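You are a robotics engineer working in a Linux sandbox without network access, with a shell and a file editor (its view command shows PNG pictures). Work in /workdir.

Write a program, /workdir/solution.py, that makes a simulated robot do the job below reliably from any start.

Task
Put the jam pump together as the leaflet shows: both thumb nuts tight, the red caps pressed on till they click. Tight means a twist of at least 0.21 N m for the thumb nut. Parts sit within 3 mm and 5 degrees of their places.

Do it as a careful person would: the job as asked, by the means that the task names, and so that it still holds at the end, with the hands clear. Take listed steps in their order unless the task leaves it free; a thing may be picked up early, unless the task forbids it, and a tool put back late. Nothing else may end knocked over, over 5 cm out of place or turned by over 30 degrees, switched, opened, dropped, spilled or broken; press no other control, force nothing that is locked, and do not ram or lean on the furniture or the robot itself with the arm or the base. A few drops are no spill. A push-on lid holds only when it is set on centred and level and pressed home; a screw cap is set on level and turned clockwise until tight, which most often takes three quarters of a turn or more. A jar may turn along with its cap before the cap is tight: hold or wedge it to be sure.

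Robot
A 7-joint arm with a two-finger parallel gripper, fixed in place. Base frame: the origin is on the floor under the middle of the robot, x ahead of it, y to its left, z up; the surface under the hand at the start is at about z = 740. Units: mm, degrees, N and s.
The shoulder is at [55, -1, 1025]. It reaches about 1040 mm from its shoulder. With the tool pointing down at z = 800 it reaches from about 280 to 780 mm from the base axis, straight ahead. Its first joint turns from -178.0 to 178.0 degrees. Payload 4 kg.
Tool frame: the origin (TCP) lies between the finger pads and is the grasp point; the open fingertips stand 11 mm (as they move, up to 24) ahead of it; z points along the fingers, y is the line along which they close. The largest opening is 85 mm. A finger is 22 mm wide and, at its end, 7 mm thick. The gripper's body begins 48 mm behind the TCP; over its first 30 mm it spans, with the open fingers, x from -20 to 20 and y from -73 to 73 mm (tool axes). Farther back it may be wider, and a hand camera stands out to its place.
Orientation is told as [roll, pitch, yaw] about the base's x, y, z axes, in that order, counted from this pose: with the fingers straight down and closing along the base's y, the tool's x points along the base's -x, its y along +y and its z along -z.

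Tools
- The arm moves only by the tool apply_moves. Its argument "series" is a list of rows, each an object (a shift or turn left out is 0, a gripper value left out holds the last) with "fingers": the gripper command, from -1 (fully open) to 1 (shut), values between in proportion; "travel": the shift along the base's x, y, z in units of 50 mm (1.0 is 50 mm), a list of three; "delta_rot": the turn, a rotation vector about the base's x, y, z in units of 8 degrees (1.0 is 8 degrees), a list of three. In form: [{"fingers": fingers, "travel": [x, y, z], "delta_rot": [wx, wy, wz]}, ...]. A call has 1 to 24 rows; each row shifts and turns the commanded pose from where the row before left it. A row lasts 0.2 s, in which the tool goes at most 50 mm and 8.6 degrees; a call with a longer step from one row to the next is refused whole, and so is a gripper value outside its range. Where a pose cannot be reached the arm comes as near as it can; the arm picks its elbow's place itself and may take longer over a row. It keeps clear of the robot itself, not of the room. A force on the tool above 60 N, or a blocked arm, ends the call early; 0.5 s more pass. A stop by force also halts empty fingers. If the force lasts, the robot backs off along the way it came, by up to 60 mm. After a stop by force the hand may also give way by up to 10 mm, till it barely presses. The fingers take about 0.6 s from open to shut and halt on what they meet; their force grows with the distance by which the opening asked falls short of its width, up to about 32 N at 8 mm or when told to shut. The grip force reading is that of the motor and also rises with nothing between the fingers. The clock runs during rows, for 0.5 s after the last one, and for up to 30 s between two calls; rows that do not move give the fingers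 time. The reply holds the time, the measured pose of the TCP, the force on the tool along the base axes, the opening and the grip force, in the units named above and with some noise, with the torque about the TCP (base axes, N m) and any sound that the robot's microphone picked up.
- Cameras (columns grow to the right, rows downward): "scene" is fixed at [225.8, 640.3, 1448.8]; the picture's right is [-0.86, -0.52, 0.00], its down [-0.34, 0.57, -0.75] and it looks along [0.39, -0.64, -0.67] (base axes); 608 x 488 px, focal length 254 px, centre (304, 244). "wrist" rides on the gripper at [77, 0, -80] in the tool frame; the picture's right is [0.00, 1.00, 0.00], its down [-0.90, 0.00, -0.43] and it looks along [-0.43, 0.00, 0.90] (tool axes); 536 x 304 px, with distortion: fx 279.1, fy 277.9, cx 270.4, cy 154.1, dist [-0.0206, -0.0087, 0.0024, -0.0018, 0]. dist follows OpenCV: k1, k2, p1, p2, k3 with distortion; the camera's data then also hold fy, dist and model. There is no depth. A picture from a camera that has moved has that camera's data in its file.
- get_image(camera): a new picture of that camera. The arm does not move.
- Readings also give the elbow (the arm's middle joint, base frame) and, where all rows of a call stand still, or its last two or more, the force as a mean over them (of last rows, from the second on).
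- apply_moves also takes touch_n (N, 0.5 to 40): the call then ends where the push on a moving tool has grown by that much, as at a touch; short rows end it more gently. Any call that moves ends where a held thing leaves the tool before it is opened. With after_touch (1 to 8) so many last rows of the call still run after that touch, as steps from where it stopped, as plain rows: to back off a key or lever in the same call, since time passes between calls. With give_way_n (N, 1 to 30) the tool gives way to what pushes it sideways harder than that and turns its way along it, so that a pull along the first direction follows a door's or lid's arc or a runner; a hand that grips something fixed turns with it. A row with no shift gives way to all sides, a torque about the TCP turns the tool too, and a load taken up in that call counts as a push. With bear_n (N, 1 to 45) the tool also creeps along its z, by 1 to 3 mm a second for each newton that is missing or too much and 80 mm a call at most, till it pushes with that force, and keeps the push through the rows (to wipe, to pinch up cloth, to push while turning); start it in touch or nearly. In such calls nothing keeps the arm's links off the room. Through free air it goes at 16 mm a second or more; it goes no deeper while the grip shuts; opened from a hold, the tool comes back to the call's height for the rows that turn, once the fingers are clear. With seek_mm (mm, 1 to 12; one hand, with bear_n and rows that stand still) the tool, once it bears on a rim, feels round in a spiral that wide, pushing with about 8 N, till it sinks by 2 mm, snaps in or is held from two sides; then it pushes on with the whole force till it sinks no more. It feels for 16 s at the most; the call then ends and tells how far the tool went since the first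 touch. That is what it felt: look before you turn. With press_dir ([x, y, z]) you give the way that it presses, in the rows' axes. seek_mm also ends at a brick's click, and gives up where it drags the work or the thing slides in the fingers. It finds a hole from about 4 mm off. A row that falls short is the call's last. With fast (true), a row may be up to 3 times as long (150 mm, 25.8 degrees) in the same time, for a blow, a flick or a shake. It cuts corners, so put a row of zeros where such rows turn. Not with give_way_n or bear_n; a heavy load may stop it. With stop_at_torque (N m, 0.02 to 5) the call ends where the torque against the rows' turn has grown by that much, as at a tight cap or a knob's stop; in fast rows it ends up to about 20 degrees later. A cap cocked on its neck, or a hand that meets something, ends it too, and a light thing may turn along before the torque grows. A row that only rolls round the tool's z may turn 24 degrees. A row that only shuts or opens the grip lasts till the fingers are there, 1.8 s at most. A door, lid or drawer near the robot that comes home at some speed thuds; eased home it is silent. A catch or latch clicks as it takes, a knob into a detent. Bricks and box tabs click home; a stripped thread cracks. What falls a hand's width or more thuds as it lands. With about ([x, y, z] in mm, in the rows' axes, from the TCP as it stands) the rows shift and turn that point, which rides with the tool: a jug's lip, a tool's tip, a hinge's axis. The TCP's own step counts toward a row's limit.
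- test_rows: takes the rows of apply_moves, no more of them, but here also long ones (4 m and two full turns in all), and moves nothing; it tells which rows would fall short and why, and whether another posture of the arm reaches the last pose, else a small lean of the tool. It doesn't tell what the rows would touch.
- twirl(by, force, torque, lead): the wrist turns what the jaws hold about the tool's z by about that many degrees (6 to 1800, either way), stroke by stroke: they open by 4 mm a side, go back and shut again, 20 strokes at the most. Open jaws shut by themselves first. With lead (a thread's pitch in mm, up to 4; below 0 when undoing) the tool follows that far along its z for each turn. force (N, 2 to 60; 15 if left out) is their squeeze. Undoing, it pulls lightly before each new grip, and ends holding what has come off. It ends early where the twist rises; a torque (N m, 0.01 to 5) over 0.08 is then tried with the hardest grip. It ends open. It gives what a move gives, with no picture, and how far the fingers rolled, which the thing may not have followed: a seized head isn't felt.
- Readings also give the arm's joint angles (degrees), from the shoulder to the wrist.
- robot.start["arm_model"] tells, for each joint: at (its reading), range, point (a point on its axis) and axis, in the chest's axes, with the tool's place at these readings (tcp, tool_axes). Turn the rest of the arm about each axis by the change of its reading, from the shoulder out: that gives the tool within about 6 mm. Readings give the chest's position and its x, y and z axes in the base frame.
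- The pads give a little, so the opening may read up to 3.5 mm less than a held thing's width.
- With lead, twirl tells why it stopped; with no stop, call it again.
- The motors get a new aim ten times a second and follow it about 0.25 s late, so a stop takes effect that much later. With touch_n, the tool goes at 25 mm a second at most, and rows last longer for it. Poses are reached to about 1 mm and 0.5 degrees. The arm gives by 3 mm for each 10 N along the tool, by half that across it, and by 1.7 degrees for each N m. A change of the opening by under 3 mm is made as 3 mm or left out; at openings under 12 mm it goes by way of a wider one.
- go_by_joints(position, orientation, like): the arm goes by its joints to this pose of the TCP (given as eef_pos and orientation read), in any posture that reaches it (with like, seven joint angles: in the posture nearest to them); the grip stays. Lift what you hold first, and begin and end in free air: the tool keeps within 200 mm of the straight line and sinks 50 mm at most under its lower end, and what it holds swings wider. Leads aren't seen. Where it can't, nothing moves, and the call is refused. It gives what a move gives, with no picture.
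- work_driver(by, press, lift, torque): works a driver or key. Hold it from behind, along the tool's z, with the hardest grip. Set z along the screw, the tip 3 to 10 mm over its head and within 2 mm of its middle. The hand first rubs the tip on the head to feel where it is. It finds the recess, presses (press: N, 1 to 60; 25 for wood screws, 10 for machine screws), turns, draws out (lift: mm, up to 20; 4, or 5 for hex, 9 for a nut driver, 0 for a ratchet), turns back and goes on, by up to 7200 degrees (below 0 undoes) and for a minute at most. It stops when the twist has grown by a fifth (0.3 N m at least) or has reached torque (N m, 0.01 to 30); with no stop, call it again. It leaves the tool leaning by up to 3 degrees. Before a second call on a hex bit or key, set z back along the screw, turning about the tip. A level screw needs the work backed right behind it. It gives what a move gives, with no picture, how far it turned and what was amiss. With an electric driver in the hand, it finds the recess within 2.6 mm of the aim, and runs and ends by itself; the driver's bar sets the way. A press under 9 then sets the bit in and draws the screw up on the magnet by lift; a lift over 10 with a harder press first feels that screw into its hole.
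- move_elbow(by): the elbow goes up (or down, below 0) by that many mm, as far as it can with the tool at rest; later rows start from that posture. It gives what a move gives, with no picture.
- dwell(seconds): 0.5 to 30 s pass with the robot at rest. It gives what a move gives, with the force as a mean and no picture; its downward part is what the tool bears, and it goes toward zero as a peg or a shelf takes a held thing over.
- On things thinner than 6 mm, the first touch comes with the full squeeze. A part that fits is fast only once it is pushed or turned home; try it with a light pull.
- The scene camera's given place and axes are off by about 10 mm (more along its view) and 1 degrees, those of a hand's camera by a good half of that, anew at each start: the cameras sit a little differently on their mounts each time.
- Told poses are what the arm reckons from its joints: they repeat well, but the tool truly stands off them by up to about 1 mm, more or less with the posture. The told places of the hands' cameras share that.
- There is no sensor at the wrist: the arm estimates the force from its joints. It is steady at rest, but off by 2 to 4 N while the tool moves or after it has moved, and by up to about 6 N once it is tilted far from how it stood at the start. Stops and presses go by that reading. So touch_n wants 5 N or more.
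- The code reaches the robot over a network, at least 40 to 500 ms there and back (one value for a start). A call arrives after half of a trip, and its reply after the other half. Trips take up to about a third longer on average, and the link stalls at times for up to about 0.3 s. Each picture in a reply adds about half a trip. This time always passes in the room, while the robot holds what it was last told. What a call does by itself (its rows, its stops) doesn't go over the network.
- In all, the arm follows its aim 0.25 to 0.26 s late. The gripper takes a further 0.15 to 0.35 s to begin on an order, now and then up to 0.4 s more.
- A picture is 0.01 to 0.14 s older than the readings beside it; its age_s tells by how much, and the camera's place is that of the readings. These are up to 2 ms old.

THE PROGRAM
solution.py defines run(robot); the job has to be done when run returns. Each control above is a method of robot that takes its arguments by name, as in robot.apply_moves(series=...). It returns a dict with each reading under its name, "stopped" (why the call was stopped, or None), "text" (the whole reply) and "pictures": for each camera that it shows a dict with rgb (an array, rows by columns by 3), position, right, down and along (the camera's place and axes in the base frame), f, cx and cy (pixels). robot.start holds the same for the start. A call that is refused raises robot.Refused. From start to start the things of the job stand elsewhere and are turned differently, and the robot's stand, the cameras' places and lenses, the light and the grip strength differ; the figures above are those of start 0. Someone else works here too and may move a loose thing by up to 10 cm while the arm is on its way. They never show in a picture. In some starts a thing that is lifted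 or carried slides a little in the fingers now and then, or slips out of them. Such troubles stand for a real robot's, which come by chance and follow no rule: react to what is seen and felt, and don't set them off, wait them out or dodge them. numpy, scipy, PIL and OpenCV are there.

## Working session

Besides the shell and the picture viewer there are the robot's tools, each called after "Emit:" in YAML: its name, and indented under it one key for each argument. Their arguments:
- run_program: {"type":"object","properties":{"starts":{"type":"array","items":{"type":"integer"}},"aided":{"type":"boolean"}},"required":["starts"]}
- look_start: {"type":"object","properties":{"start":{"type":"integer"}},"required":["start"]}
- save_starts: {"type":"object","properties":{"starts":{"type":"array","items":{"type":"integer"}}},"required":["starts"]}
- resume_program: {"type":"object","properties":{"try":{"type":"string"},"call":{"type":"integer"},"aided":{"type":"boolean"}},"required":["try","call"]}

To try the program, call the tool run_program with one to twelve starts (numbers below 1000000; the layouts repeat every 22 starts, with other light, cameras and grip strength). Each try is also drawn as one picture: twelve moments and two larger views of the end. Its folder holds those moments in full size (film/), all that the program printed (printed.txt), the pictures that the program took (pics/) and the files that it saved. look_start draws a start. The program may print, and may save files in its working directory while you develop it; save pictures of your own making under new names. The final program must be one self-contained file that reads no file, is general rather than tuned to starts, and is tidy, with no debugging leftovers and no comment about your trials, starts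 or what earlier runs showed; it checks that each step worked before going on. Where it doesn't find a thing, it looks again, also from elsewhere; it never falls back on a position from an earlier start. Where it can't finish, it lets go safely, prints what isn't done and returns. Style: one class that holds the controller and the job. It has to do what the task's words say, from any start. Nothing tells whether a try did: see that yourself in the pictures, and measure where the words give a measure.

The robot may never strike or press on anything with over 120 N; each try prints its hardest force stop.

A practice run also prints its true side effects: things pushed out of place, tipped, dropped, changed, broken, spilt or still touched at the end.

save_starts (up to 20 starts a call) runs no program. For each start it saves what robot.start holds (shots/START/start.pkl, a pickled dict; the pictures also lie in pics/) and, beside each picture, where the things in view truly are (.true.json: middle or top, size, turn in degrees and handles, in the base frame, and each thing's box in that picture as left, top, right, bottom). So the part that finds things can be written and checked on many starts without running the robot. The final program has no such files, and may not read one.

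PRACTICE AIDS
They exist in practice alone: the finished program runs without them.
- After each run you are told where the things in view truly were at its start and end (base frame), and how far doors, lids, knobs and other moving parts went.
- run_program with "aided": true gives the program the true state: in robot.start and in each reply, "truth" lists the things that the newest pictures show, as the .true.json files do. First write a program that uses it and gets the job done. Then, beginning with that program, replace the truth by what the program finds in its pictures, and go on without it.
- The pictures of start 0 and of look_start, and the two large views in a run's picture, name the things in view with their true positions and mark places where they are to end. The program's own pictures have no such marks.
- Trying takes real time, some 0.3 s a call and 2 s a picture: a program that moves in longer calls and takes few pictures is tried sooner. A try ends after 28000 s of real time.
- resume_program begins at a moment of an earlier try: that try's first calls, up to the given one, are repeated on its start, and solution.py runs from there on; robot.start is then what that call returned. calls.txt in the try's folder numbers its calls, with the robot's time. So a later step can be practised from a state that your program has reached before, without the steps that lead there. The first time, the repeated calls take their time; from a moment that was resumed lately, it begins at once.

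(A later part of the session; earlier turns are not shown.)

```bash
cd /workdir; cat src/00_head.py src/10_geom.py src/20_hand.py
```

```text
"""Puts the jam pump together in the order of its leaflet.

The hand camera is calibrated on the kit itself. Every thing is a small solid model whose edges are
fitted to the pictures; grasps and paths are planned against these models. Units: mm, degrees, N.
"""
from collections import namedtuple
from functools import cache
from itertools import product
from types import SimpleNamespace

import cv2
import numpy as np
from numpy.linalg import inv, norm
from scipy.spatial import KDTree
from scipy.spatial.transform import Rotation

X, Y, Z = np.eye(3)
RING = np.array([(np.cos(a), np.sin(a), 0) for a in np.arange(12) * np.pi / 6])
FINGERS_DOWN = np.diag([-1.0, 1.0, -1.0])
WIDEST = 85.0
TIME_LIMIT = 6000

# A shape is a list of prisms along its z; hy is None for a round one; holes are (x, y, radius).
Prism = namedtuple("Prism", "x y z0 z1 hx hy holes")
RIM, FAR_RIM, MOUTH, FAR_MOUTH, FLANK = range(5)
EDGE_WEIGHTS = np.array([1.0, 0.7, 1.4, 0.3, 0.7])


def box(length, width, z0, z1, x=0.0, y=0.0, holes=()):
    return Prism(x, y, z0, z1, length / 2, width / 2, tuple((at, 0.0, d / 2) for at, d in holes))


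def rod(diameter, z0, z1, x=0.0, y=0.0, bore=0.0):
    return Prism(x, y, z0, z1, diameter / 2, None, ((x, y, bore / 2),) if bore else ())


PORTS, STUDS, CUPS = (-50, 0, 50), (-98, 98), (-60, 0, 60)
CUP_ROW, BOARD = 66, 6
THREAD, PITCH, TIGHT = 7.5, 1.25, 0.21
SHAPES = {
    "body": [box(268, 80, 0, BOARD), box(228, 56, BOARD, 46, holes=[(x, 12.5) for x in PORTS])]
            + [rod(7.8, 46, 140, x) for x in STUDS] + [rod(11, BOARD, 9, x, y) for x in (-124, 124) for y in (-31, 31)]
            + [box(d, 12, 24 - d / 2, 24 + d / 2, x, y) for x in PORTS for d, y in ((14, -34), (9.5, -45))],
    "rack": [box(176, 200, 0, BOARD)] + [rod(38, BOARD, 21.5, x, CUP_ROW, 29.8) for x in CUPS]
            + [rod(21, BOARD, 24, x, -68, 12.2) for x in CUPS] + [rod(25, BOARD, 23, x, -2) for x in CUPS],
    "mat": [box(150, 200, 0, BOARD)],
    "rest": [box(10, 160, 0, 14, x) for x in (-75, 75)] + [box(140, 24, 0, 4)],
    "shut pads": [box(22, 11.4, -13.2, 20.8)],
    "leaflet": [box(421, 298, -2, 0, y=149)],
    "leaflet stand": [box(423, 298, -140, 0, y=149)],
    "next station": [box(400, 300, 0, 300, -680, 270), box(400, 90, 0, 55, -650, 95), box(400, 380, 0, 1, -640, -50)],
    "wall": [box(100, 1100, 0, 900, 585, -50)],
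    "seat plate": [box(227.7, 51.7, 0, 10, holes=[(x, 37.5) for x in PORTS] + [(x, 9.5) for x in STUDS])],
    "clamp plate": [box(228, 48, 0, 10, holes=[(x, 13.5) for x in PORTS] + [(x, 9.4) for x in STUDS])],
    "yoke bar": [box(128, 24, 0, 12, holes=[(x, 9.4) for x in PORTS])],
    "check valve": [rod(10.4, 0, 15.8), rod(22.4, 15.8, 27.7)],
    "cylinder": [rod(35.5, 0, 69, bore=27.8)],
    "piston": [rod(26.2, 0, 17.6), rod(11.3, 19, 91), rod(7.3, 91, 111.8), rod(5.2, 111.8, 112.5), rod(26.2, 18, 19),
               rod(26.3, 7, 8.4), rod(26.3, 14.3, 15.7)],
    "thumb nut": [rod(17, 0, 7, bore=8.3), rod(29.4, 7, 20, bore=8.3)],
    "rod cap": [rod(17.9, 0.3, 16.1), rod(8.2, 0, 1), rod(17.9, 8.6, 9.2)],
}
# Bores that show dark: their radius and the heights at which they are open.
BORES = {"cylinder": (14, (0, 69)), "rod cap": (4.1, (0,))}
OFF_LIMITS = ("leaflet stand", "next station", "wall")
COLOURS = {"seat plate": "blue", "check valve": "orange", "thumb nut": "brass", "yoke bar": "black",
           "rod cap": "red", "rack": "green", "mat": "green", "rest": "green"}
# How well the pictures bear out the edges of a part that is seen clearly.
CLEARLY = {"seat plate": 0.2, "check valve": 0.16, "cylinder": 0.13, "piston": 0.08, "clamp plate": 0.18,
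           "thumb nut": 0.16, "yoke bar": 0.2, "rod cap": 0.16}
HUES = {"red": (-13, 17), "orange": (28, 24), "brass": (83, 27), "green": (168, 23), "blue": (220, 20)}

# One step of the leaflet: where along the body the parts go and how high they end, how far they slide in,
# how far above their places they may be let go, from how much higher still they sink home by themselves,
# the thing that shows where those places are, and how far above them the studs and rods get thicker.
Step = namedtuple("Step", "kind places z entry drops sinks guide ledges", defaults=[()])
STEPS = (Step("seat plate", (0,), 46, 94, (1, 3), 14, "body", (94, 80)),
         Step("check valve", PORTS, 30, 16, (7, 9, 10.5), 4, "body"),
         Step("cylinder", PORTS, 46, 12, (1,), 4.7, "seat plate"),
         Step("piston", PORTS, 58, 58, (1, 8), 20, "cylinder"),
         Step("clamp plate", (0,), 116, 55, (1,), 6.5, "body", (33, 24, 10)),
         Step("thumb nut", STUDS, 126, 14, (8,), 4, "body"),
         Step("yoke bar", (0,), 150, 21, (1,), 6, "clamp plate"),
         Step("rod cap", PORTS, 162, 9, (2,), 4, "yoke bar"))
# Where the camera stands over the station (across, away) and how far the hand tilts to see all of it.
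OVERVIEWS = ((280, 0, 27), (260, -210, 17), (0, -230, 15), (-260, -210, 17), (-280, 20, 27))


# ---------------------------------------------------------------- geometry

def unit(v):
    v = np.asarray(v, float)
    return v / np.maximum(np.linalg.norm(v, axis=-1, keepdims=True), 1e-12)


def turn(axis, degrees):
    """Rotation matrix about an axis."""
    return Rotation.from_rotvec(unit(axis) * np.radians(degrees)).as_matrix()


def turn_between(a, b):
    """The smallest rotation that takes direction a to direction b."""
    axis = np.cross(a, b)
    if np.linalg.norm(axis) < 1e-9:
        axis = np.cross(a, X if abs(a[0]) < 0.9 else Y)
    return turn(axis, angle(a, b))


def rotvec(R):
    return Rotation.from_matrix(R).as_rotvec(degrees=True)


def angle(a, b):
    return np.degrees(np.arccos(np.clip((unit(a) * unit(b)).sum(-1), -1, 1)))


def wrap(degrees):
    return (degrees + 180) % 360 - 180


def heading(v):
    return np.degrees(np.arctan2(v[..., 1], v[..., 0]))


def pose(p=(0, 0, 0), R=None):
    T = np.eye(4)
    T[:3, 3] = p
    if R is not None:
        T[:3, :3] = R
    return T


def shifted(T, by):
    return pose(T[:3, 3] + by, T[:3, :3])


def to_world(T, points):
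    return np.asarray(points, float) @ T[:3, :3].T + T[:3, 3]


def to_local(T, points):
    return (np.asarray(points, float) - T[:3, 3]) @ T[:3, :3]


def nudged(T, twist):
    """T shifted by twist[:3] and turned about its own origin by twist[3:] (radians)."""
    return pose(T[:3, 3] + twist[:3], Rotation.from_rotvec(twist[3:]).as_matrix() @ T[:3, :3])


def twist_between(A, B):
    return np.r_[B[:3, 3] - A[:3, 3], np.radians(rotvec(B[:3, :3] @ A[:3, :3].T))]


def between(A, B, mm, degrees):
    """Poses on the straight way from A to B (B included) in steps of at most mm and degrees."""
    twist = twist_between(A, B)
    n = int(np.ceil(max(norm(twist[:3]) / mm, np.degrees(norm(twist[3:])) / degrees, 1e-6)))
    return [nudged(A, twist * (i + 1) / n) for i in range(n)]


def grid(radius, step):
    """Level shifts that fill a circle."""
    ticks = np.arange(-int(radius / step), int(radius / step) + 1) * step
    return np.array([(x, y, 0.0) for x, y in product(ticks, ticks) if np.hypot(x, y) <= radius])


def bounding_radius(shape):
    return max(np.hypot(np.hypot(abs(p.x) + p.hx, abs(p.y) + (p.hy or 0)), max(-p.z0, p.z1)) for p in shape)


def distance_to(shape, q):
    """Signed distance from points q, given in the shape's frame, to the shape with its holes filled."""
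    best = np.full(q.shape[:-1], np.inf)
    for p in shape:
        x, y = np.abs(q[..., 0] - p.x), np.abs(q[..., 1] - p.y)
        if p.hy is None:
            side = np.hypot(x, y) - p.hx
        else:
            x, y = x - p.hx, y - p.hy
            side = np.hypot(np.maximum(x, 0), np.maximum(y, 0)) + np.minimum(np.maximum(x, y), 0)
        end = np.maximum(p.z0 - q[..., 2], q[..., 2] - p.z1)
        outside = np.hypot(np.maximum(side, 0), np.maximum(end, 0))
        best = np.minimum(best, outside + np.minimum(np.maximum(side, end), 0))
    return best


def cast(shape, eye, rays):
    """Distance along unit rays from eye to the shape, all in the shape's frame; inf where they miss."""
    rays = np.where(np.abs(rays) < 1e-9, 1e-9, rays)
    flat = rays[:, 0] ** 2 + rays[:, 1] ** 2

    def slab(axis, low, high):
        a, b = (low - eye[axis]) / rays[:, axis], (high - eye[axis]) / rays[:, axis]
        return np.minimum(a, b), np.maximum(a, b)

    def disc(x, y, r):
        dx, dy = eye[0] - x, eye[1] - y
        middle = -(dx * rays[:, 0] + dy * rays[:, 1]) / flat
        square = middle ** 2 - (dx * dx + dy * dy - r * r) / flat
        half = np.where(square > 0, np.sqrt(np.abs(square)), -1.0)
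        return middle - half, middle + half

    best = np.full(len(rays), np.inf)
    for p in shape:
        spans = [slab(2, p.z0, p.z1)]
        if p.hy is None:
            spans.append(disc(p.x, p.y, p.hx))
        else:
            spans += [slab(0, p.x - p.hx, p.x + p.hx), slab(1, p.y - p.hy, p.y + p.hy)]
        enter, leave = np.max([s[0] for s in spans], 0), np.min([s[1] for s in spans], 0)
        for hole in p.holes:
            a, b = disc(*hole)
            enter = np.where((a < enter) & (enter < b), b, enter)
        best = np.where((enter < leave) & (enter > 0), np.minimum(best, enter), best)
    return best


def outline(shape, eye, step):
    """Points on the edges of a shape that face the eye, about step mm apart.

    Columns: point (0:3), tangent (3:6), way out of the material (6:9), kind of edge (9), prism (10).
    """
    rows = []

    def add(points, tangents, outward, kind, index):
        block = np.empty((len(points), 11))
        block[:, 0:3], block[:, 3:6], block[:, 6:9], block[:, 9:] = points, tangents, outward, (kind, index)
        rows.append(block)

    def spread(half):
        n = max(2, int(2 * half / step))
        return ((np.arange(n) + 0.5) / n * 2 - 1) * half

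    def circle(x, y, r):
        a = np.linspace(0, 2 * np.pi, max(12, int(2 * np.pi * r / step)), endpoint=False)
        out = np.c_[np.cos(a), np.sin(a), 0 * a]
        return out * r + (x, y, 0), out

    for index, p in enumerate(shape):
        centre = np.array([p.x, p.y, 0.0])
        if p.hy is None:
            contours = [(*circle(p.x, p.y, p.hx), RIM)]
            toward = (eye - centre) * (1, 1, 0)
            graze = np.degrees(np.arccos(min(1.0, p.hx / max(norm(toward), 1e-6))))
            grazing = [turn(Z, s * graze) @ unit(toward) for s in (1, -1)] if graze > 10 else []
            uprights = [(centre + out * p.hx, out) for out in grazing]
        else:
            contours = []
            for out, half, along in ((X, p.hx, p.hy), (-X, p.hx, p.hy), (Y, p.hy, p.hx), (-Y, p.hy, p.hx)):
                points = centre + out * half + spread(along)[:, None] * np.array([-out[1], out[0], 0])
                contours.append((points, np.tile(out, (len(points), 1)), RIM))
            corners = [(centre + (sx * p.hx, sy * p.hy, 0), np.array([sx, sy, 0.0]))
                       for sx in (1, -1) for sy in (1, -1)]
            uprights = [(c, out) for c, out in corners if ((eye - c) * out).max() > 0]
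        for hole in p.holes:
            points, out = circle(*hole)
            contours.append((points, -out, MOUTH))
        for points, out, kind in contours:
            tangents = np.c_[-out[:, 1], out[:, 0], out[:, 2]]
            wall_seen = ((eye - points) * out).sum(1) > 0
            for z, sign in ((p.z1, 1), (p.z0, -1)):
                if (eye[2] - z) * sign > 0:
                    add(points + z * Z, tangents, out, kind, index)
                else:
                    add(points[wall_seen] + z * Z, tangents[wall_seen], sign * Z, kind + 1, index)
        heights = ((p.z0 + p.z1) / 2 + spread((p.z1 - p.z0) / 2))[:, None] * Z
        for foot, out in uprights:
            add(foot + heights, Z, out, FLANK, index)
    return np.vstack(rows)


# ---------------------------------------------------------------- the hand

def fingertip(gap):
    """How far the fingertips stand ahead of the TCP at this opening; they swing on a link."""
    return np.sqrt(57.5 ** 2 - (37 - (WIDEST - gap) / 2) ** 2) - 33.2


def hand_spheres(gap):
    """Spheres (x, y, z, radius) that fill fingers, gripper, camera and wrist, in the tool frame."""
    tip, pad = fingertip(gap), gap / 2
    finger = [(x, pad + 3.5, tip - 3.5 - z, 3.5) for x in (-7.5, -2.5, 2.5, 7.5) for z in range(0, 31, 6)]
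    finger += [(x, pad + 8.5, tip - z, 5) for x in (-3, 3) for z in (11, 19, 27, 35)]
    finger += [(x, pad + y, tip - z, 9) for x in (-9, 0, 9) for y, z in ((8, 46), (20, 49))]
    for x, k in product((-9, 9), (0, 0.33, 0.67, 1)):
        finger.append((x, (1 - k) * (pad + 21) + k * 58, (1 - k) * (tip - 54) - k * (66 + gap / 4), 10))
        finger.append((x, (1 - k) * (pad + 6) + k * 13, (1 - k) * (tip - 50) - k * 80, 9))
    body = [(0, -15, -68, 20), (0, 15, -68, 20), (0, 0, -112, 40), (0, 0, -140, 42), (84, 0, -93, 21),
            (55, 0, -110, 11), (-44, 0, -97, 21), (-44, 0, -115, 21), (0, 0, -185, 72)]
    body += [(0, 0, z, 50) for z in (-230, -270, -310)]
    return np.array(finger + [(x, -y, z, r) for x, y, z, r in finger] + body, float)


def finger_shape(gap):
    """What the fingers hide from the hand camera, with a little to spare, in the tool frame."""
    tip, pad = fingertip(gap), gap / 2
    return [prism for s in (1, -1) for prism in (
        box(24, 9.5, tip - 38, tip + 1.5, y=s * (pad + 3.5)), box(19, 9, tip - 38, tip - 2, y=s * (pad + 12)),
        box(40, 18, tip - 75, tip - 38, y=s * (pad + 7)), box(30, 20, tip - 75, tip - 41, y=s * (pad + 23)),
        box(30, 40, -90, tip - 52, y=s * (pad + 30)))]


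@cache
def hull_of(kind):
    """Points on the surface of a kind of thing."""
    points = []
    for p in SHAPES[kind]:
        if p.hy is None:
            around = p.hx * RING[:, :2]
        else:
            around = product(np.linspace(-p.hx, p.hx, int(p.hx / 4.5) + 2), (-p.hy, 0, p.hy))
        levels = np.linspace(p.z0, p.z1, int((p.z1 - p.z0) / 14) + 2)
        points += [(p.x + x, p.y + y, z) for (x, y), z in product(around, levels)]
    return np.array(points)


def gripped(kind):
    """The prism by which a kind of part is held."""
    return SHAPES[kind][int(kind in ("check valve", "piston", "thumb nut"))]


def width_of(kind):
    return 2 * (gripped(kind).hy or gripped(kind).hx)


def spins_of(kind):
    """Turns about its own z that leave a part as it is."""
    return np.array([pose(R=turn(Z, a)) for a in range(0, 360, 180 if gripped(kind).hy else 15)])


def symmetries_of(kind):
    spins, flip = spins_of(kind), pose(Z * gripped(kind).z1, turn(X, 180))
    return np.vstack([spins, flip @ spins]) if len(SHAPES[kind]) == 1 else spins


@cache
def grips_of(kind):
    """Ways to have a part between the pads: the tool's pose in the part's frame as it is held and as it is
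    taken, the width that the fingers then span, and how poor a hold it is. A plate or bar that is hard to
    reach may be taken with a leaning hand, or askew, in which case it lines up with the pads as they shut.
    """
    p, width = gripped(kind), width_of(kind)
    tip, spheres, middle = fingertip(width), hand_spheres(width), Z * (p.z0 + p.z1) / 2
    face = np.array(list(product(np.arange(-p.hx, p.hx) if p.hy else [0], [0], np.linspace(p.z0, p.z1, 30))))
    askew = [(0, 0)]
    if p.hy:
        contacts = product([middle + X * x for x in (0, -20, 20, -45, 45)], [0], (-2, 0, 1.5, 3, 5, 8))
        askew += [(0, roll) for roll in (-9, -6, -3, 3, 6, 9)]
        askew += [(sign * skew, 0) for sign in (1, -1) for skew in (10, 20, 30, 40, 50) if skew * p.hx < 3300]
    elif p.z1 - p.z0 > 30:
        contacts = product([Z * z for z in np.arange(p.z1 - 6, p.z0, -11)], (0, -5, 5), (5, 12))
    else:
        contacts = product([middle], (0, -3, 3, -6, 6, -9, 9), (-1, 1, 3, 5, 8))
    ways = []
    for (spot, across, depth), pitch in product(contacts, range(-170, 181, 10)):
        R = FINGERS_DOWN @ turn(Y, pitch)
        T = pose(spot - R @ (across, 0, tip - depth), R)
        on_pad = to_local(T, face)
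        hold = np.minimum(11 - np.abs(on_pad[:, 0]), tip - on_pad[:, 2]).max()
        if hold > 3.5 and (distance_to(SHAPES[kind], to_world(T, spheres[:, :3])) - spheres[:, 3]).min() > -0.3:
            cost = 0.12 * (11 - hold) ** 2 + 0.1 * (12 - depth) + np.abs(spot - middle) @ (0.15, 0, 0.06)
            for skew, roll in askew[:1 if spot[0] else None]:
                held = pose(spot, turn(X, roll)) @ pose(-spot) @ T
                taken = pose(spot, turn(Z, skew)) @ pose(-spot) @ held
                span = (width + 24 * np.sin(np.radians(abs(skew)))) / np.cos(np.radians(skew)) + abs(roll) / 6
                ways.append((held, taken, span, cost + 0.4 * abs(roll) + 0.2 * abs(skew) + 4 * bool(skew)))
    return [np.array(column) for column in zip(*ways)]
```

```bash
cd /workdir; cat src/30_image.py
```

```text
# ---------------------------------------------------------------- things and pictures

def new_thing(kind, T, shape=None):
    """A solid at the pose T. While it is held, grip is its pose in the tool frame."""
    shape = shape or SHAPES[kind]
    height = max(p.z1 for p in shape)
    return SimpleNamespace(kind=kind, T=T, shape=shape, height=height, radius=bounding_radius(shape),
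                           span=np.hypot(height, 2 * max(p.hx for p in shape)), quality=0.0, level=True,
                           fitted=False, lost=False, tries=0, grip=None)


def is_loose(thing):
    return thing.kind in CLEARLY and not thing.fitted and not thing.lost


def expect_at(part, slot):
    """Takes a part to have come down in its place; a nut stays on top of its thread."""
    part.T = shifted(slot, Z * THREAD * (part.kind == "thumb nut"))
    part.level, part.lost, part.tries = True, False, 0
    return part


def middle_of(thing):
    return to_world(thing.T, Z * thing.height / 2)


def bottom_of(part):
    return to_world(part.T, hull_of(part.kind))[:, 2].min()


def top_of(thing):
    return thing.T[2, 3] + max(thing.T[2, 2], 0) * thing.height + norm(thing.T[2, :2]) * thing.radius


def camera_pose(picture):
    axes = np.column_stack([picture["right"], picture["down"], picture["along"]])
    return pose(picture["position"], Rotation.from_matrix(axes).as_matrix())


def new_view(picture, T):
    """A picture freed of its distortion, with the camera's pose T."""
    f, c = np.array([picture["f"], picture.get("fy", picture["f"])]), np.array([picture["cx"], picture["cy"]])
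    rgb = np.asarray(picture["rgb"], np.float32)
    if "dist" in picture:
        K = np.array([[f[0], 0, c[0]], [0, f[1], c[1]], [0, 0, 1]])
        maps = cv2.initUndistortRectifyMap(K, np.array(picture["dist"]), None, K, rgb.shape[1::-1], cv2.CV_32FC1)
        rgb = np.clip(cv2.remap(rgb, *maps, cv2.INTER_CUBIC, borderMode=cv2.BORDER_REPLICATE), 0, 255)
    return SimpleNamespace(rgb=rgb, T=T, f=f, c=c, size=np.array(rgb.shape[1::-1]), tool=None, fingers=[], cache={})


def project(view, points):
    q = to_local(view.T, points)
    return q[..., :2] / np.maximum(q[..., 2:], 1.0) * view.f + view.c


def rays_of(view, pixels):
    flat = (np.asarray(pixels, float) - view.c) / view.f
    return unit(np.concatenate([flat, np.ones(flat.shape[:-1] + (1,))], -1) @ view.T[:3, :3].T)


def on_level(view, pixels, z):
    """Where the rays through pixels meet the level z."""
    rays, eye = rays_of(view, pixels), view.T[:3, 3]
    return eye + rays * (z - eye[2]) / np.minimum(rays[..., 2:], -0.05)


def colour_mask(view, colour):
    """Where a picture that is balanced on the table has this colour."""
    if colour not in view.cache:
        rgb = cv2.GaussianBlur(view.rgb, (0, 0), 0.7) + 4
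        chroma = -np.diff(np.log(rgb), axis=2)
        if colour == "black":
            mask = (rgb.mean(2) < 0.5 * np.percentile(rgb, 65)) & (norm(chroma, axis=2) < 0.27)
        else:
            hue, spread = HUES[colour]
            mask = (np.abs(wrap(heading(chroma) - hue)) < spread) & (norm(chroma, axis=2) > 0.24)
        view.cache[colour] = mask.astype(np.uint8)
    return view.cache[colour]


def table_balance(rgb):
    """Gains that turn the table, which fills most of the picture, into a middle grey."""
    pixels = np.asarray(rgb, np.float32).reshape(-1, 3)
    low, high = np.percentile(pixels.sum(1), (45, 90))
    return 150 / np.maximum(np.median(pixels[(pixels.sum(1) >= low) & (pixels.sum(1) <= high)], 0), 1)


def patches(view, mask, z, least=12):
    """For each patch of a mask, seen as lying on the level z: its middle, length, width, heading and area."""
    found = []
    for contour in cv2.findContours(mask, cv2.RETR_EXTERNAL, cv2.CHAIN_APPROX_NONE)[0]:
        if cv2.contourArea(contour) >= least:
            flat = on_level(view, contour[:, 0], z)[:, :2].astype(np.float32)
            middle, (a, b), way = cv2.minAreaRect(flat)
            found.append(SimpleNamespace(middle=np.r_[middle, z], length=max(a, b), width=min(a, b),
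                                         heading=way + 90 * (b > a), area=cv2.contourArea(flat)))
    return found


def grown(image, pixels):
    return cv2.dilate(image, cv2.getStructuringElement(cv2.MORPH_ELLIPSE, (2 * pixels + 1,) * 2))


def thin_edges(view):
    """The picture's edges, one pixel wide, as cosine and sine of twice the angle of their normals."""
    if "edges" not in view.cache:
        tone = np.log(cv2.GaussianBlur(view.rgb, (0, 0), 0.8) + 25)
        gx, gy = cv2.Scharr(tone, -1, 1, 0) / 32, cv2.Scharr(tone, -1, 0, 1) / 32
        doubled = np.dstack([(gx * gx - gy * gy).sum(2), 2 * (gx * gy).sum(2)])
        strength, way = np.sqrt(norm(doubled, axis=2)), np.radians(heading(doubled)) / 2
        rows, columns = np.indices(strength.shape, np.float32)
        beside = [cv2.remap(strength, columns + s * np.cos(way), rows + s * np.sin(way), cv2.INTER_LINEAR)
                  for s in (-1, 1, -3, 3)]
        relief = strength - np.minimum(beside[2], beside[3]) - np.median(strength)
        weight = np.clip((relief - 0.006) / 0.025, 0, 1) * (strength >= np.maximum(beside[0], beside[1]))
        view.cache["edges"] = (unit(doubled) * weight[..., None]).astype(np.float32)
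    return view.cache["edges"]


def spread_edges(edges, blur):
    field = cv2.GaussianBlur(edges, (0, 0), blur) * np.float32(2.7 * blur)
    return field / np.maximum(norm(field, axis=2, keepdims=True), 1)


def render(view, things, table):
    """For each pixel: its ray, how far it gets, and the index of the thing that it meets (-1: the table)."""
    eye, rays = view.T[:3, 3], rays_of(view, np.dstack(np.meshgrid(*map(np.arange, view.size))))
    depth = (table - eye[2]) / np.minimum(rays[..., 2], -0.05)
    owner = np.full(depth.shape, -1)
    for index, thing in enumerate(things):
        for p in thing.shape:
            corners = product((p.x - p.hx, p.x + p.hx), (p.y - (p.hy or p.hx), p.y + (p.hy or p.hx)), (p.z0, p.z1))
            pixels = project(view, to_world(thing.T, list(corners)))
            (left, top), (right, bottom) = np.clip([pixels.min(0), pixels.max(0) + 2], 0, view.size).astype(int)
            window = np.s_[top:bottom, left:right]
            hit = cast([p], to_local(thing.T, eye), rays[window].reshape(-1, 3) @ thing.T[:3, :3])
            hit = hit.reshape(depth[window].shape)
            owner[window][hit < depth[window]] = index
            depth[window] = np.minimum(depth[window], hit)
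    return rays, depth, owner


def own_edges(view, thing, step):
    """The edges that a thing does not hide itself: points, pixels, outward normals, kinds and weights."""
    eye = to_local(thing.T, view.T[:3, 3])
    edges = outline(thing.shape, eye, step)
    sight = edges[:, :3] - eye
    edges = edges[cast(thing.shape, eye, unit(sight)) > norm(sight, axis=1) - 0.8]
    points = to_world(thing.T, edges[:, :3])
    pixels = project(view, points)
    along, outward = (project(view, points + 0.1 * edges[:, k:k + 3] @ thing.T[:3, :3].T) - pixels for k in (3, 6))
    normals = unit(along)[:, ::-1] * (1, -1)
    normals[(normals * outward).sum(1) < 0] *= -1
    kinds, lengths = edges[:, 9].astype(int), norm(along, axis=1) * to_local(view.T, points)[:, 2] / (0.1 * view.f[0])
    return points, pixels, normals, kinds, EDGE_WEIGHTS[kinds] * np.clip(1.1 * lengths, 0, 1.2)


def unhidden(eye, points, things):
    """Which points none of the things hides from the eye."""
    rays, distance, seen = unit(points - eye), norm(points - eye, axis=1), np.ones(len(points), bool)
    for thing in things:
        near = seen & (norm(np.cross(thing.T[:3, 3] - eye, rays), axis=1) < thing.radius)
        if near.any():
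            seen[near] = cast(thing.shape, to_local(thing.T, eye), rays[near] @ thing.T[:3, :3]) > distance[near] - 3
    return seen


def in_sight(view, points, others):
    """Which points lie in the picture and are not hidden by other things."""
    pixels = project(view, points)
    return ((pixels > 4) & (pixels < view.size - 5)).all(1) & unhidden(view.T[:3, 3], points, others)


def match_edges(view, thing, others, reach):
    """Looks, up to reach pixels to both sides of each visible edge of a thing, for the edge in the picture.

    Gives the points, their offsets and weights, and by how many pixels a shift of a point moves its edge.
    """
    step = 3 * norm(view.T[:3, 3] - middle_of(thing)) / view.f[0]
    edges = own_edges(view, thing, step)
    hiding = [] if thing.kind == "shut pads" else [other for other in (*view.fingers, *others) if other is not thing]
    seen = in_sight(view, edges[0], hiding)
    points, pixels, normals, kinds, weights = (column[seen] for column in edges)
    if not seen.any():
        return points, np.zeros(0), np.zeros(0), points
    across = np.arange(-reach - 1.5, reach + 1.6, 0.5)
    lines = (pixels[:, None] + across[:, None] * normals[:, None]).astype(np.float32)
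    along = (normals[:, None, ::-1] * (1, -1)).astype(np.float32)
    profile = sum(cv2.remap(view.rgb, lines + s * along, None, cv2.INTER_CUBIC, borderMode=cv2.BORDER_REPLICATE)
                  for s in (-1, 0, 1)) / 3
    rise, across = profile[:, 4:] - profile[:, :-4], across[3:-3]
    slope = norm(rise, axis=2)
    if thing.kind == "cylinder":
        slope[(rise.sum(2) > 0) & np.isin(kinds, (RIM, MOUTH))[:, None]] = 0  # its end is a bright ring
    if thing.kind == "seat plate" and reach > 5:
        slope[rise[..., 0] - rise[..., 2] < 15] = 0  # the blue ends there
    peaks = slope[:, 1:-1] * (slope[:, 1:-1] >= slope[:, 2:]) * (slope[:, 1:-1] > slope[:, :-2])
    best = (np.sqrt(peaks) * np.exp(-0.5 * (across / reach) ** 2)).argmax(1)
    before, peak, after = (slope[np.arange(len(best)), best + k] for k in range(3))
    weights *= np.clip((peak - 8) / 30, 0, 1) * (peaks.max(1) > 0)
    offsets = (across[best] + 0.25 * (before - after) / np.minimum(before - 2 * peak + after, -1e-3)) * (weights > 0)
    q, scaled = to_local(view.T, points), normals * view.f
    gains = np.c_[scaled, -(scaled * q[:, :2]).sum(1) / q[:, 2]] / q[:, 2:] @ view.T[:3, :3].T
    return points, offsets, weights / (1 + (offsets / (0.35 * reach)) ** 2), gains


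def freedom(shifts=(), turns=()):
    """Ways in which a fit may move a thing: vectors as long as the likely shift (mm) or turn (degrees)."""
    return np.array([np.r_[s, 0, 0, 0] for s in shifts] + [np.r_[0, 0, 0, np.radians(t)] for t in turns]).T


ON_LEVEL = freedom((20 * X, 20 * Y), (10 * Z,))
FREE = freedom(20 * np.eye(3), 20 * np.eye(3))


def fit(thing, views, others, ways, reaches=(4, 2.5, 1.5, 1.5), pivot=None):
    """Moves a thing, in the given ways about a pivot, until its edges lie on those in the pictures."""
    frame = pose(middle_of(thing) if pivot is None else pivot)
    start, amounts = inv(frame) @ thing.T, np.zeros(ways.shape[1])
    for reach in reaches:
        centre = frame[:3, 3] + (ways @ amounts)[:3]
        stiffness, pull = np.eye(len(amounts)), -amounts
        for view in views:
            points, offsets, weights, gains = match_edges(view, thing, others, reach)
            J = np.c_[gains, np.cross(points - centre, gains)] @ ways
            stiffness, pull = stiffness + J.T @ (J * weights[:, None]), pull + J.T @ (weights * offsets)
        amounts = amounts + np.linalg.solve(stiffness, pull)
        thing.T = nudged(frame, ways @ amounts) @ start


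def evidence(view, kind, known, table):
    """What a picture says about where a thing of this kind may be, once the known things are taken out."""
    rays, depth, owner = render(view, [*known, *view.fingers], table)
    eye = view.T[:3, 3]
    explained = np.isin(owner, [len(known)] + [i for i, t in enumerate(known) if t.kind in (kind, *OFF_LIMITS)])
    explained = explained.astype(np.uint8)
    coloured = colour_mask(view, COLOURS[kind]) * (1 - grown(explained, 2)) if kind in COLOURS else None
    for thing in known if coloured is None else ():
        points, pixels, *_ = own_edges(view, thing, 1.5 * norm(eye - middle_of(thing)) / view.f[0])
        columns, rows = np.clip(np.round(pixels), 0, view.size - 1).astype(int).T
        seen = grown(depth, 1)[rows, columns] > norm(points - eye, axis=1) - 4
        explained[rows[seen], columns[seen]] = 1
    likely = np.ones_like(explained) if coloured is None else grown(coloured, 3)
    edges = thin_edges(view) * (likely * (1 - 0.8 * grown(explained, 1)))[..., None].astype(np.float32)
    cue = norm(edges, axis=2) > 0.7 if coloured is None else grown(1 - coloured, 2) == 0
    depth[[0, -1]], depth[:, [0, -1]] = 0, 0
    cue &= depth > 0
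    return SimpleNamespace(view=view, depth=depth, doubt=0.6 - 0.35 * likely, cues=eye + rays[cue] * depth[cue, None],
                           rough=spread_edges(edges, 2.0), sharp=spread_edges(edges, 0.9))


def pixels_of(e, points, shifts):
    """For shifted points: their rows and columns in the picture of some evidence, and whether they show there."""
    view = e.view
    q = to_local(view.T, points).astype(np.float32) + (shifts @ view.T[:3, :3]).astype(np.float32)[:, None]
    at = tuple(np.clip(q[..., k] / np.maximum(q[..., 2], 1) * view.f[k] + view.c[k] + 0.5, 0, view.size[k] - 1)
               .astype(int) for k in (1, 0))
    return at, e.depth[at] > np.sqrt(np.einsum("ijk,ijk->ij", q, q)) - 5


def dark_mouth(thing, e, shifts):
    """For each shift of a thing: how clearly its bore, if the camera looks into it, is darker than its end."""
    radius, ends = BORES.get(thing.kind, (0, ()))
    for z in ends:
        facing = unit(to_local(thing.T, e.view.T[:3, 3]) - Z * z)[2] * (1 if z else -1)
        if facing > 0.15:
            (bore, _), (end, seen) = (pixels_of(e, to_world(thing.T, RING * r + Z * z), shifts)
                                      for r in (0.85 * radius - 1.5, radius + 2))
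            contrast = np.log((e.view.rgb[end].sum(2) + 30) / (e.view.rgb[bore].sum(2) + 30))
            return ((np.clip(contrast / 0.4, -1, 1) - 0.5) * seen).mean(1) * min(2.5 * facing, 1)
    return 0


def support(thing, evidences, shifts=np.zeros((1, 3)), sharp=True):
    """For each shift of a thing: how well the pictures bear out its edges; clutter gives about 0."""
    step = max(thing.radius / (25 if sharp else 12), 2 if sharp else 3)
    score, shown = np.zeros((2, len(shifts)))
    for e in evidences:
        points, _, normals, _, weights = own_edges(e.view, thing, step)
        at, seen = pixels_of(e, points, shifts)
        doubled = np.c_[normals[:, 0] ** 2 - normals[:, 1] ** 2, 2 * normals[:, 0] * normals[:, 1]]
        agreement = np.einsum("ijk,jk->ij", (e.sharp if sharp else e.rough)[at], doubled)
        score += ((agreement - e.doubt[at]) * seen) @ weights * step / (3.5 * thing.span)
        score += 0.22 * dark_mouth(thing, e, shifts)
        shown += seen.mean(1)
    return (score - 0.08) / (shown + 0.4)


def is_round(thing):
    return thing.shape[0].hy is None


def attitudes(kind):
    """The ways in which a part can stand, lie and lean, as three lists."""
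    def around(tilts, step, span=360, axis=Y):
        return [turn(Z, way) @ turn(axis, tilt) for tilt in tilts for way in np.arange(0, span, step)]

    if SHAPES[kind][0].hy is not None:
        step = 360 / SHAPES[kind][0].hx
        return around([0], step, 180), around([90], step, 180, X), around((5, 11, 20), step)
    if kind == "cylinder":
        return around([0], 360), around([90], 10, 180), around((14, 30, 45, 60, 75), 15)
    if kind == "piston":
        return around([0], 360), around([96], 8), around((8, 18, 30, 45, 60, 80, 110), 10)
    return around([0], 360), around([180], 360) + around([90], 20), around((22, 45, 68, 112, 135, 158), 30)


def crowds(points, radius, most):
    """The middles of the groups of points that cover most ground."""
    points = points[np.unique(np.round(points[:, :2] / 3), axis=0, return_index=True)[1]]
    middles = []
    while len(points) and len(middles) < most:
        counts = KDTree(points[:, :2]).query_ball_point(points[::3, :2], 0.8 * radius, return_length=True)
        if counts.max() < 5:
            break
        near = norm(points[:, :2] - points[3 * counts.argmax(), :2], axis=1) < radius
        middles.append(points[near].mean(0))
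        points = points[~near]
    return middles


def overlap(part, other):
    """Whether two fits of the same kind are so close that they must be one part."""
    return distance_to(part.shape, to_local(part.T, np.r_[middle_of(other)[:2], middle_of(part)[2]])) < 6


def nearest(evidences, place, reach=20):
    """The few pictures that show a place best."""
    points = place + grid(reach, 0.7 * reach)
    showing = [e for e in evidences if in_sight(e.view, points, e.view.fingers).mean() > 0.4]
    return sorted(showing, key=lambda e: norm(e.view.T[:3, 3] - place))[:4]


def guesses(kind, turns, place, reach, evidences, under):
    """For each turn: where, within reach of a place, a part that rests on the relief is borne out best."""
    evidences = nearest(evidences, place, reach)
    shifts = grid(reach, norm(evidences[0].view.T[:3, 3] - place) / 90) if evidences else None
    for R in turns if evidences else ():
        part = new_thing(kind, pose(R=R))
        part.T[:3, 3] = place - middle_of(part)
        hull = to_world(part.T, hull_of(kind))
        hull = hull[hull[:, 2] < place[2] + part.height / 4]
        hull -= 2.5 * unit((hull - place) * (1, 1, 0))
        resting = shifts + (under(hull, shifts) - hull[:, 2]).max(1, keepdims=True) * Z
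        quality = support(part, evidences, resting, sharp=False)
        part.T, part.quality = shifted(part.T, resting[quality.argmax()]), quality.max()
        yield part


def refined(guess, evidences, known, floors):
    """A guess fitted freely, and fitted as resting level on each floor, which gets the benefit of the doubt."""
    evidences = nearest(evidences, middle_of(guess))
    bottom = bottom_of(guess)
    lifts = {0} | {round(floor - bottom, 1) for floor in floors if abs(floor - bottom) < 10} if floors else set()
    for lift in (None, *lifts):
        part = new_thing(guess.kind, shifted(guess.T, Z * (lift or 0)))
        part.level = lift is not None
        fit(part, [e.view for e in evidences], known, ON_LEVEL if part.level else FREE)
        part.quality = support(part, evidences)[0] + 0.06 * part.level
        yield part


def rocked(part):
    """Copies of a part, each tipped a little about its middle to another side."""
    pivot = pose(Z * part.height / 2)
    return [new_thing(part.kind, part.T @ pivot @ pose(R=turn(axis, 5)) @ inv(pivot)) for axis in RING[::2]]


def hanging(part, evidences):
    """Guesses for a part that has caught at another height than was thought; a plate may also hang askew."""
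    tilts, spins, sideways = ([0], [0], [0]) if is_round(part) else (range(-n, n + 1, 3) for n in (12, 6, 9))
    rises = np.arange(-0.1 * part.span, 0.4 * part.span, 2)
    shifts = np.array(list(product(rises, sideways))) @ (Z, part.T[:3, 1])
    for tilt, spin in product(tilts, spins):
        guess = new_thing(part.kind, part.T @ pose(R=turn(Z, spin) @ turn(Y, tilt)))
        quality = support(guess, evidences, shifts, sharp=False)
        guess.T, guess.quality = shifted(guess.T, shifts[quality.argmax()]), quality.max()
        yield guess
```

```bash
cd /workdir; cat src/40_motion.py
```

```text
class JamPumpJob:
    """The controller and the job. A RuntimeError stands for a step that did not work."""

    def __init__(self, robot):
        self.robot = robot
        self.note(robot.start)
        self.aim = self.tool.copy()
        self.opening = WIDEST
        model = robot.start["arm_model"]
        points = np.array(model["point"]) + robot.start["chest position"]
        self.shoulder = np.r_[points[0, :2], points[1, 2]]
        self.upper_arm, self.forearm = norm(points[3] - points[1]), norm(points[5] - points[3])
        self.hand_length = norm(self.tool[:3, 3] - points[5])
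        self.told_mount = inv(self.tool) @ camera_pose(robot.start["pictures"]["wrist"])
        self.mount = self.told_mount.copy()
        self.table = 740.0
        self.balance = None
        self.things = []
        self.held = None
        self.clicked = False
        self.station = self.body = self.rack = None

    # ------------------------------------------------------------ the robot

    def note(self, reply):
        self.reply = reply
        R = Rotation.from_euler("xyz", reply["orientation"], degrees=True).as_matrix() @ FINGERS_DOWN
        self.tool = pose(reply["eef_pos"], R)
        self.gap = reply["finger_gap"]
        self.force = np.array(reply.get("mean force", reply["force"]), float)

    def command(self, control, **arguments):
        try:
            reply = getattr(self.robot, control)(**arguments)
        except self.robot.Refused as refusal:
            raise RuntimeError(f"{control} was refused: {refusal}") from refusal
        if "eef_pos" in reply:
            self.note(reply)
        self.clicked |= any(sound in str(reply.get("heard")) for sound in ("snap", "click"))
        return reply

    def follow(self, poses, rest=0, **options):
        """Runs through the poses, one a row, then rests for some rows. Tells whether it got to the end."""
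        poses = list(poses)
        poses += [poses[-1] if poses else self.aim] * rest
        fingers = float(np.clip(1 - 2 * self.opening / WIDEST, -1, 1))
        for first in range(0, len(poses), 24):
            rows, last = [], self.aim
            for T in poses[first:first + 24]:
                rows.append({"fingers": fingers, "travel": ((T[:3, 3] - last[:3, 3]) / 50).round(6).tolist(),
                             "delta_rot": (rotvec(T[:3, :3] @ last[:3, :3].T) / 8).round(6).tolist()})
                last = T
            reply = self.command("apply_moves", series=rows, **options)
            ended = bool(reply["stopped"]) or "out of reach" in reply["text"]
            if ended and "on the row's line" in reply["text"]:
                asked, made = twist_between(self.aim, last), self.tool[:3, 3] - self.aim[:3, 3]
                self.aim = nudged(self.aim, asked * (unit(asked[:3]) @ made) / max(norm(asked[:3]), 0.1))
            else:
                self.aim = self.tool.copy() if ended else last
            if self.held and ("left the tool" in reply["text"] or self.gap < width_of(self.held.kind) - 5):
                self.held.T, self.held.lost = self.tool @ self.held.grip, True
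                self.held = None
                raise RuntimeError("the part slipped out of the fingers")
            if ended:
                return False
        return True

    def move(self, goal, mm=45.0, rest=0, **options):
        return self.follow(between(self.aim, goal, mm, 8.0), rest, **options)

    def set_opening(self, opening):
        self.opening = opening
        self.follow([], rest=1)

    def settle(self, goal, point=(0, 0, 0), mm=0.5, degrees=2.0):
        """Goes to the goal in free air and corrects the aim until a point that rides with the tool is there."""
        self.move(goal)
        for _ in range(3):
            miss = to_world(goal, point) - to_world(self.tool, point)
            twist = rotvec(goal[:3, :3] @ self.tool[:3, :3].T)
            if norm(miss) > 5 or norm(miss * (1, 1, 0.6)) < mm and abs(twist[2]) < degrees and norm(twist) < 0.9:
                return
            twist = 0.7 * np.radians(twist * (1 if norm(twist[:2]) > 0.5 else Z))
            self.move(nudged(self.aim, np.r_[0.7 * miss - np.cross(twist, self.tool[:3, :3] @ point), twist]))

    def advance(self, shift, push=8.0, mm=10.0):
        """Goes on by a shift for as long as a light push gets anywhere. Gives the part of the way that is left."""
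        way, goal, end = unit(shift), shifted(self.aim, shift), self.tool[:3, 3] + shift
        for _ in range(6):
            before = self.tool[:3, 3]
            if self.move(goal, mm, touch_n=push) or way @ (self.tool[:3, 3] - before) < 1:
                break
        return way @ (end - self.tool[:3, 3])

    def wiggle(self, way, mm):
        """Bears lightly on the held part, the given way, and circles with it, ever wider, for where it gives."""
        beat = np.arange(1, 24)[:, None]
        radius = mm - 1.2 + beat / 20
        shifts = radius * (np.cos(0.8 * beat) * X + np.sin(0.8 * beat) * Y) + way
        twists = np.sin(1.3 * beat) * Z * (0 if is_round(self.held) else 1.3 * np.minimum(radius, 2.4) / self.held.span)
        self.follow([nudged(self.aim, twist) for twist in np.c_[shifts, twists]] + [shifted(self.aim, way)])

    def ease(self, goal, push=7.0):
        """Slides the held part on to an aim, wiggling it wherever it catches. Gives how much of the way is left."""
        shift = goal[:3, 3] - self.aim[:3, 3]
        way, end, left, catches = unit(shift), self.tool[:3, 3] + shift, norm(shift), 0
        for _ in range(10):
            arrived = self.move(goal, 5, touch_n=push)
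            before, left = left, way @ (end - self.tool[:3, 3])
            catches = catches + 1 if before - left < 7 else 1
            if arrived or left < 1.8 or catches > 2:
                break
            self.wiggle(way, 1.2 + 1.2 * catches)
        return left

    def roll(self, degrees, lead=0.0, pace=23.5, **options):
        """Rolls the tool about its z, following a thread of this lead. Gives how many degrees it got."""
        start, steps = self.tool, np.linspace(0, degrees, int(abs(degrees) / pace) + 2)[1:]
        if self.follow([self.aim @ pose(Z * lead * a / 360, turn(Z, a)) for a in steps], **options):
            return degrees
        return degrees / 2 + wrap(heading(self.tool[:3, 0] @ start[:3, :3]) - degrees / 2)

    def back_off(self, mm=40.0):
        self.move(self.aim @ pose(-Z * mm), mm=20)

    # ------------------------------------------------------------ reach and room

    def posture(self, poses):
        """Joint angles, elbow and wrist for tool poses (n, 4, 4), with the elbow straight up."""
        R = poses[:, :3, :3]
        wrist = poses[:, :3, 3] - R[:, :, 2] * self.hand_length
        arm, a, b = wrist - self.shoulder, self.upper_arm, self.forearm
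        q1 = np.arctan2(arm[:, 1], arm[:, 0])
        q4 = np.arccos(np.clip(((arm ** 2).sum(1) - a * a - b * b) / (2 * a * b), -1, 1))
        q2 = np.arctan2(norm(arm[:, :2], axis=1), arm[:, 2]) - np.arctan2(b * np.sin(q4), a + b * np.cos(q4))
        M = Rotation.from_euler("ZY", np.c_[q1, q2 + q4]).inv().as_matrix() @ R * (-1, -1, 1)
        joints = np.c_[q1, q2, 0 * q1, q4, -np.arctan2(M[:, 1, 2], M[:, 0, 2]),
                       np.arccos(np.clip(M[:, 2, 2], -1, 1)), -np.arctan2(M[:, 2, 1], -M[:, 2, 0])]
        bent_back = np.abs(joints[:, 4]) > 1.8
        joints[bent_back, 4:] = np.radians(wrap(np.degrees(joints[bent_back, 4:]) * (1, -1, 1) + (180, 0, 180)))
        elbow = self.shoulder + a * np.c_[np.sin(q2) * np.cos(q1), np.sin(q2) * np.sin(q1), np.cos(q2)]
        return np.degrees(joints), elbow, wrist

    def reachable(self, poses):
        q = self.posture(np.array(poses))[0]
        in_range = ((q > (-165, -60, -1, 14, -105, -55, -164)) & (q < (165, 120, 1, 142, 105, 113, 164))).all(1)
        roll = q[:, 6] + q[:, 4] * np.cos(np.radians(q[:, 5]))
        return in_range & (np.abs(roll) < 164) & ((q[:, 5] > -12) | (np.abs(q[:, 4]) < 35))

    def clearance(self, centres, radii=0.0, ignore=(), table=True):
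        """The room around spheres in the base frame, counted up to 60 mm."""
        room = np.minimum(centres[..., 2] - self.table - radii, 60) if table else np.full(centres.shape[:-1], 60.0)
        radii = np.broadcast_to(radii, room.shape)
        for thing in self.things:
            if thing is self.held or thing.lost or any(thing is other for other in ignore):
                continue
            near = norm(centres - thing.T[:3, 3], axis=-1) - radii < thing.radius + 60
            near &= centres[..., 2] - radii < top_of(thing) + 60
            if near.any():
                distance = distance_to(thing.shape, to_local(thing.T, centres[near])) - radii[near]
                room[near] = np.minimum(room[near], distance)
        return room

    def hand_room(self, poses, gap, ignore=(), table=True):
        """The least room around hand and forearm at each pose. All but the fingers keep 5 mm more."""
        poses, spheres = np.array(poses), hand_spheres(gap)
        centres = spheres[:, :3] @ poses[:, :3, :3].transpose(0, 2, 1) + poses[:, None, :3, 3]
        _, elbow, wrist = self.posture(poses)
        forearm = wrist[:, None] + np.array([0.2, 0.4, 0.7])[:, None] * (elbow - wrist)[:, None]
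        radii = np.r_[spheres[:, 3] + 5 * (spheres[:, 3] > 15), 58, 58, 58]
        return self.clearance(np.concatenate([centres, forearm], 1), radii, ignore, table).min(1)

    def part_room(self, thing, poses, ignore=(), table=True):
        """The least room around a part at each of its poses."""
        poses = np.array(poses)
        points = hull_of(thing.kind) @ poses[:, :3, :3].transpose(0, 2, 1) + poses[:, None, :3, 3]
        return self.clearance(points, 0.0, (thing, *ignore), table).min(1)

    def swing(self, start, goal):
        """Poses from start to goal round the shoulder, with the wrist rolling the way that its range allows."""
        def split(T):
            arm = T[:3, 3] - self.shoulder
            local = turn(Z, -heading(arm)) @ T[:3, :3]
            lean = turn_between(-Z, local[:, 2])
            joint = self.posture(T[None])[0][0, 6]
            roll = joint + wrap(heading((lean.T @ local)[:, 0]) - joint)
            return np.r_[heading(arm), norm(arm[:2]), T[2, 3], roll, rotvec(lean)]

        def join(s):
            R = Rotation.from_rotvec(s[4:], degrees=True).as_matrix() @ turn(Z, s[3] + 180) @ FINGERS_DOWN
            return pose(np.r_[self.shoulder[:2], s[2]] + turn(Z, s[0]) @ X * s[1], turn(Z, s[0]) @ R)

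        a, b = split(start), split(goal)
        rough = [join(a + (b - a) * k) for k in np.linspace(0, 1, 7)]
        pace = max(max(norm(B[:3, 3] - A[:3, 3]) / 47, norm(rotvec(B[:3, :3] @ A[:3, :3].T)) / 8.1)
                   for A, B in zip(rough, rough[1:]))
        n = max(1, int(np.ceil(6 * pace)))
        return [join(a + (b - a) * (i + 1) / n) for i in range(n)]

    def raised(self, T, height):
        """The pose lifted to at least this height, and drawn in as far as the arm's length then asks."""
        T = shifted(T, Z * max(0.0, height - T[2, 3]))
        arm = T[:3, 3] - T[:3, 2] * self.hand_length - self.shoulder
        span = np.sqrt(max((self.upper_arm + self.forearm - 5) ** 2 - arm[2] ** 2, 0))
        return shifted(T, -unit(arm * (1, 1, 0)) * max(0.0, norm(arm[:2]) - span))

    def travel(self, goal):
        """Goes to the goal through free air: up as far as needed, across and down."""
        def room_at(poses):
            room = self.hand_room(poses, max(self.gap, self.opening))
            if self.held:
                room = np.minimum(room, self.part_room(self.held, np.array(poses) @ self.held.grip))
            return room

        if norm(self.tool[:3, 3] - self.aim[:3, 3]) > 1.5 or norm(rotvec(self.tool[:3, :3] @ self.aim[:3, :3].T)) > 1:
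            self.aim = self.tool.copy()
        wanted = min(18.0, room_at([self.aim, goal]).min() - 1)
        best, most = None, -np.inf
        low = min(self.aim[2, 3], goal[2, 3])
        if not self.held and norm(goal[:2, 3] - self.aim[:2, 3]) > 150:
            low = max(low, self.table + 115)
        for height in np.arange(low, max(low, self.table + 400) + 1, 25):
            up, over = self.raised(self.aim, height), self.raised(goal, height)
            across = self.swing(up, over)
            path = [*between(self.aim, up, 45, 8), up] if up[2, 3] > self.aim[2, 3] else []
            path += across + ([over] if over[2, 3] > goal[2, 3] else []) + between(over, goal, 45, 8)
            fine = [T for A, B in zip([self.aim] + path, path) for T in between(A, B, 16, 4.5)]
            from_ends = [min(norm(T[:2, 3] - E[:2, 3]) for E in (self.aim, goal)) for T in fine]
            spare = (room_at(fine) - np.minimum(wanted + 0.4 * np.array(from_ends), 22)).min()
            if spare > most:
                best, most = path, spare
            if spare >= 0:
                break
        if most < -14:
            raise RuntimeError("there is no free way for the hand")
        path = [T for A, B in zip([self.aim] + best, best) for T in between(A, B, 49.5, 8.5)]
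        if not self.follow(path):
            raise RuntimeError(f"the arm stopped on its way: {self.reply['stopped'] or 'out of reach'}")

    def straighten_arm(self):
        """Brings elbow and wrist back to the posture that the planning expects, if they have drifted from it."""
        joints, elbow, _ = self.posture(self.tool[None])
        if norm(elbow[0] - self.reply["elbow"]) > 130 or abs(joints[0, 4] - self.reply["joint angles"][4]) > 90:
            bearing = heading(self.body.T[:3, 3] - self.shoulder)
            goal = pose(np.r_[self.shoulder[:2], self.table + 340] + turn(Z, bearing) @ X * 470,
                        turn(Z, bearing) @ turn(Y, -15) @ turn(Z, 180) @ FINGERS_DOWN)
            self.move(self.raised(self.aim, self.table + 260))
            self.move(pose((self.aim[:3, 3] + goal[:3, 3]) / 2, self.aim[:3, :3]))
            self.go_by_joints(goal)

    def go_by_joints(self, goal):
        angles = Rotation.from_matrix(goal[:3, :3] @ FINGERS_DOWN).as_euler("xyz", degrees=True)
        self.command("go_by_joints", position=goal[:3, 3].tolist(), orientation=angles.tolist(),
                     like=self.posture(goal[None])[0][0].tolist())
        self.aim = goal if norm(self.tool[:3, 3] - goal[:3, 3]) < 2 else self.tool.copy()

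    def effort(self, poses):
        """About how many seconds it takes to get to each pose."""
        now = self.posture(self.aim[None])[0]
        return (np.abs(self.posture(np.array(poses))[0] - now) / (25, 25, 25, 40, 40, 40, 40)).max(1)

    def pointing_down_at(self, point, gap, ignore=()):
        """The upright tool pose that has its fingertips at a point and most room around the hand."""
        poses = np.array([pose(point + Z * fingertip(gap), turn(Z, a) @ FINGERS_DOWN) for a in range(0, 360, 10)])
        room = self.hand_room(poses @ pose(-Z * 12), max(gap, self.opening), ignore)
        costs = self.effort(poses) + np.abs(self.posture(poses)[0][:, 6]) / 60 - np.minimum(room, 12)
        return poses[np.argmin(costs + 100 * ~self.reachable(poses))]

    def viewpoint(self, target, distance, side=0.0, lean=0.0):
        """A tool pose that shows the target from about this distance, side (a heading) and lean from above."""
        poses, costs = [], []
        wish = turn(Z, side) @ turn(Y, lean) @ Z
        inward = unit((self.shoulder - target) * (1, 1, 0))
        for pull, scale, inset in product((0, 0.2, 0.45, 0.8, -0.4, -0.9), (1, 1.25, 1.6), (10, 21)):
            back = unit(wish + pull * inward + 0.5 * abs(pull) * Z)
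            base = turn_between(-Z, -back) @ FINGERS_DOWN @ turn(Y, inset)
            for R in Rotation.from_rotvec(np.outer(np.arange(0, 360, 15), back), degrees=True).as_matrix() @ base:
                poses.append(pose(target + back * distance * scale - R @ self.mount[:3, 3], R))
                costs.append(12 * abs(pull) + 8 * (scale - 1) + 0.3 * (inset < 15) + 4 * (1 + R[2, 2]))
        poses = np.array(poses)
        costs = costs + 0.6 * self.effort(poses) + np.abs(self.posture(poses)[0][:, 6]) / 200
        usable = self.reachable(poses)
        poses = poses[usable][np.argsort(costs[usable])]
        for first in range(0, len(poses), 24):
            free = self.hand_room(poses[first:first + 24], max(self.gap, self.opening)) > 18
            if free.any():
                return poses[first + free.argmax()]
        raise RuntimeError("a place cannot be looked at")
```

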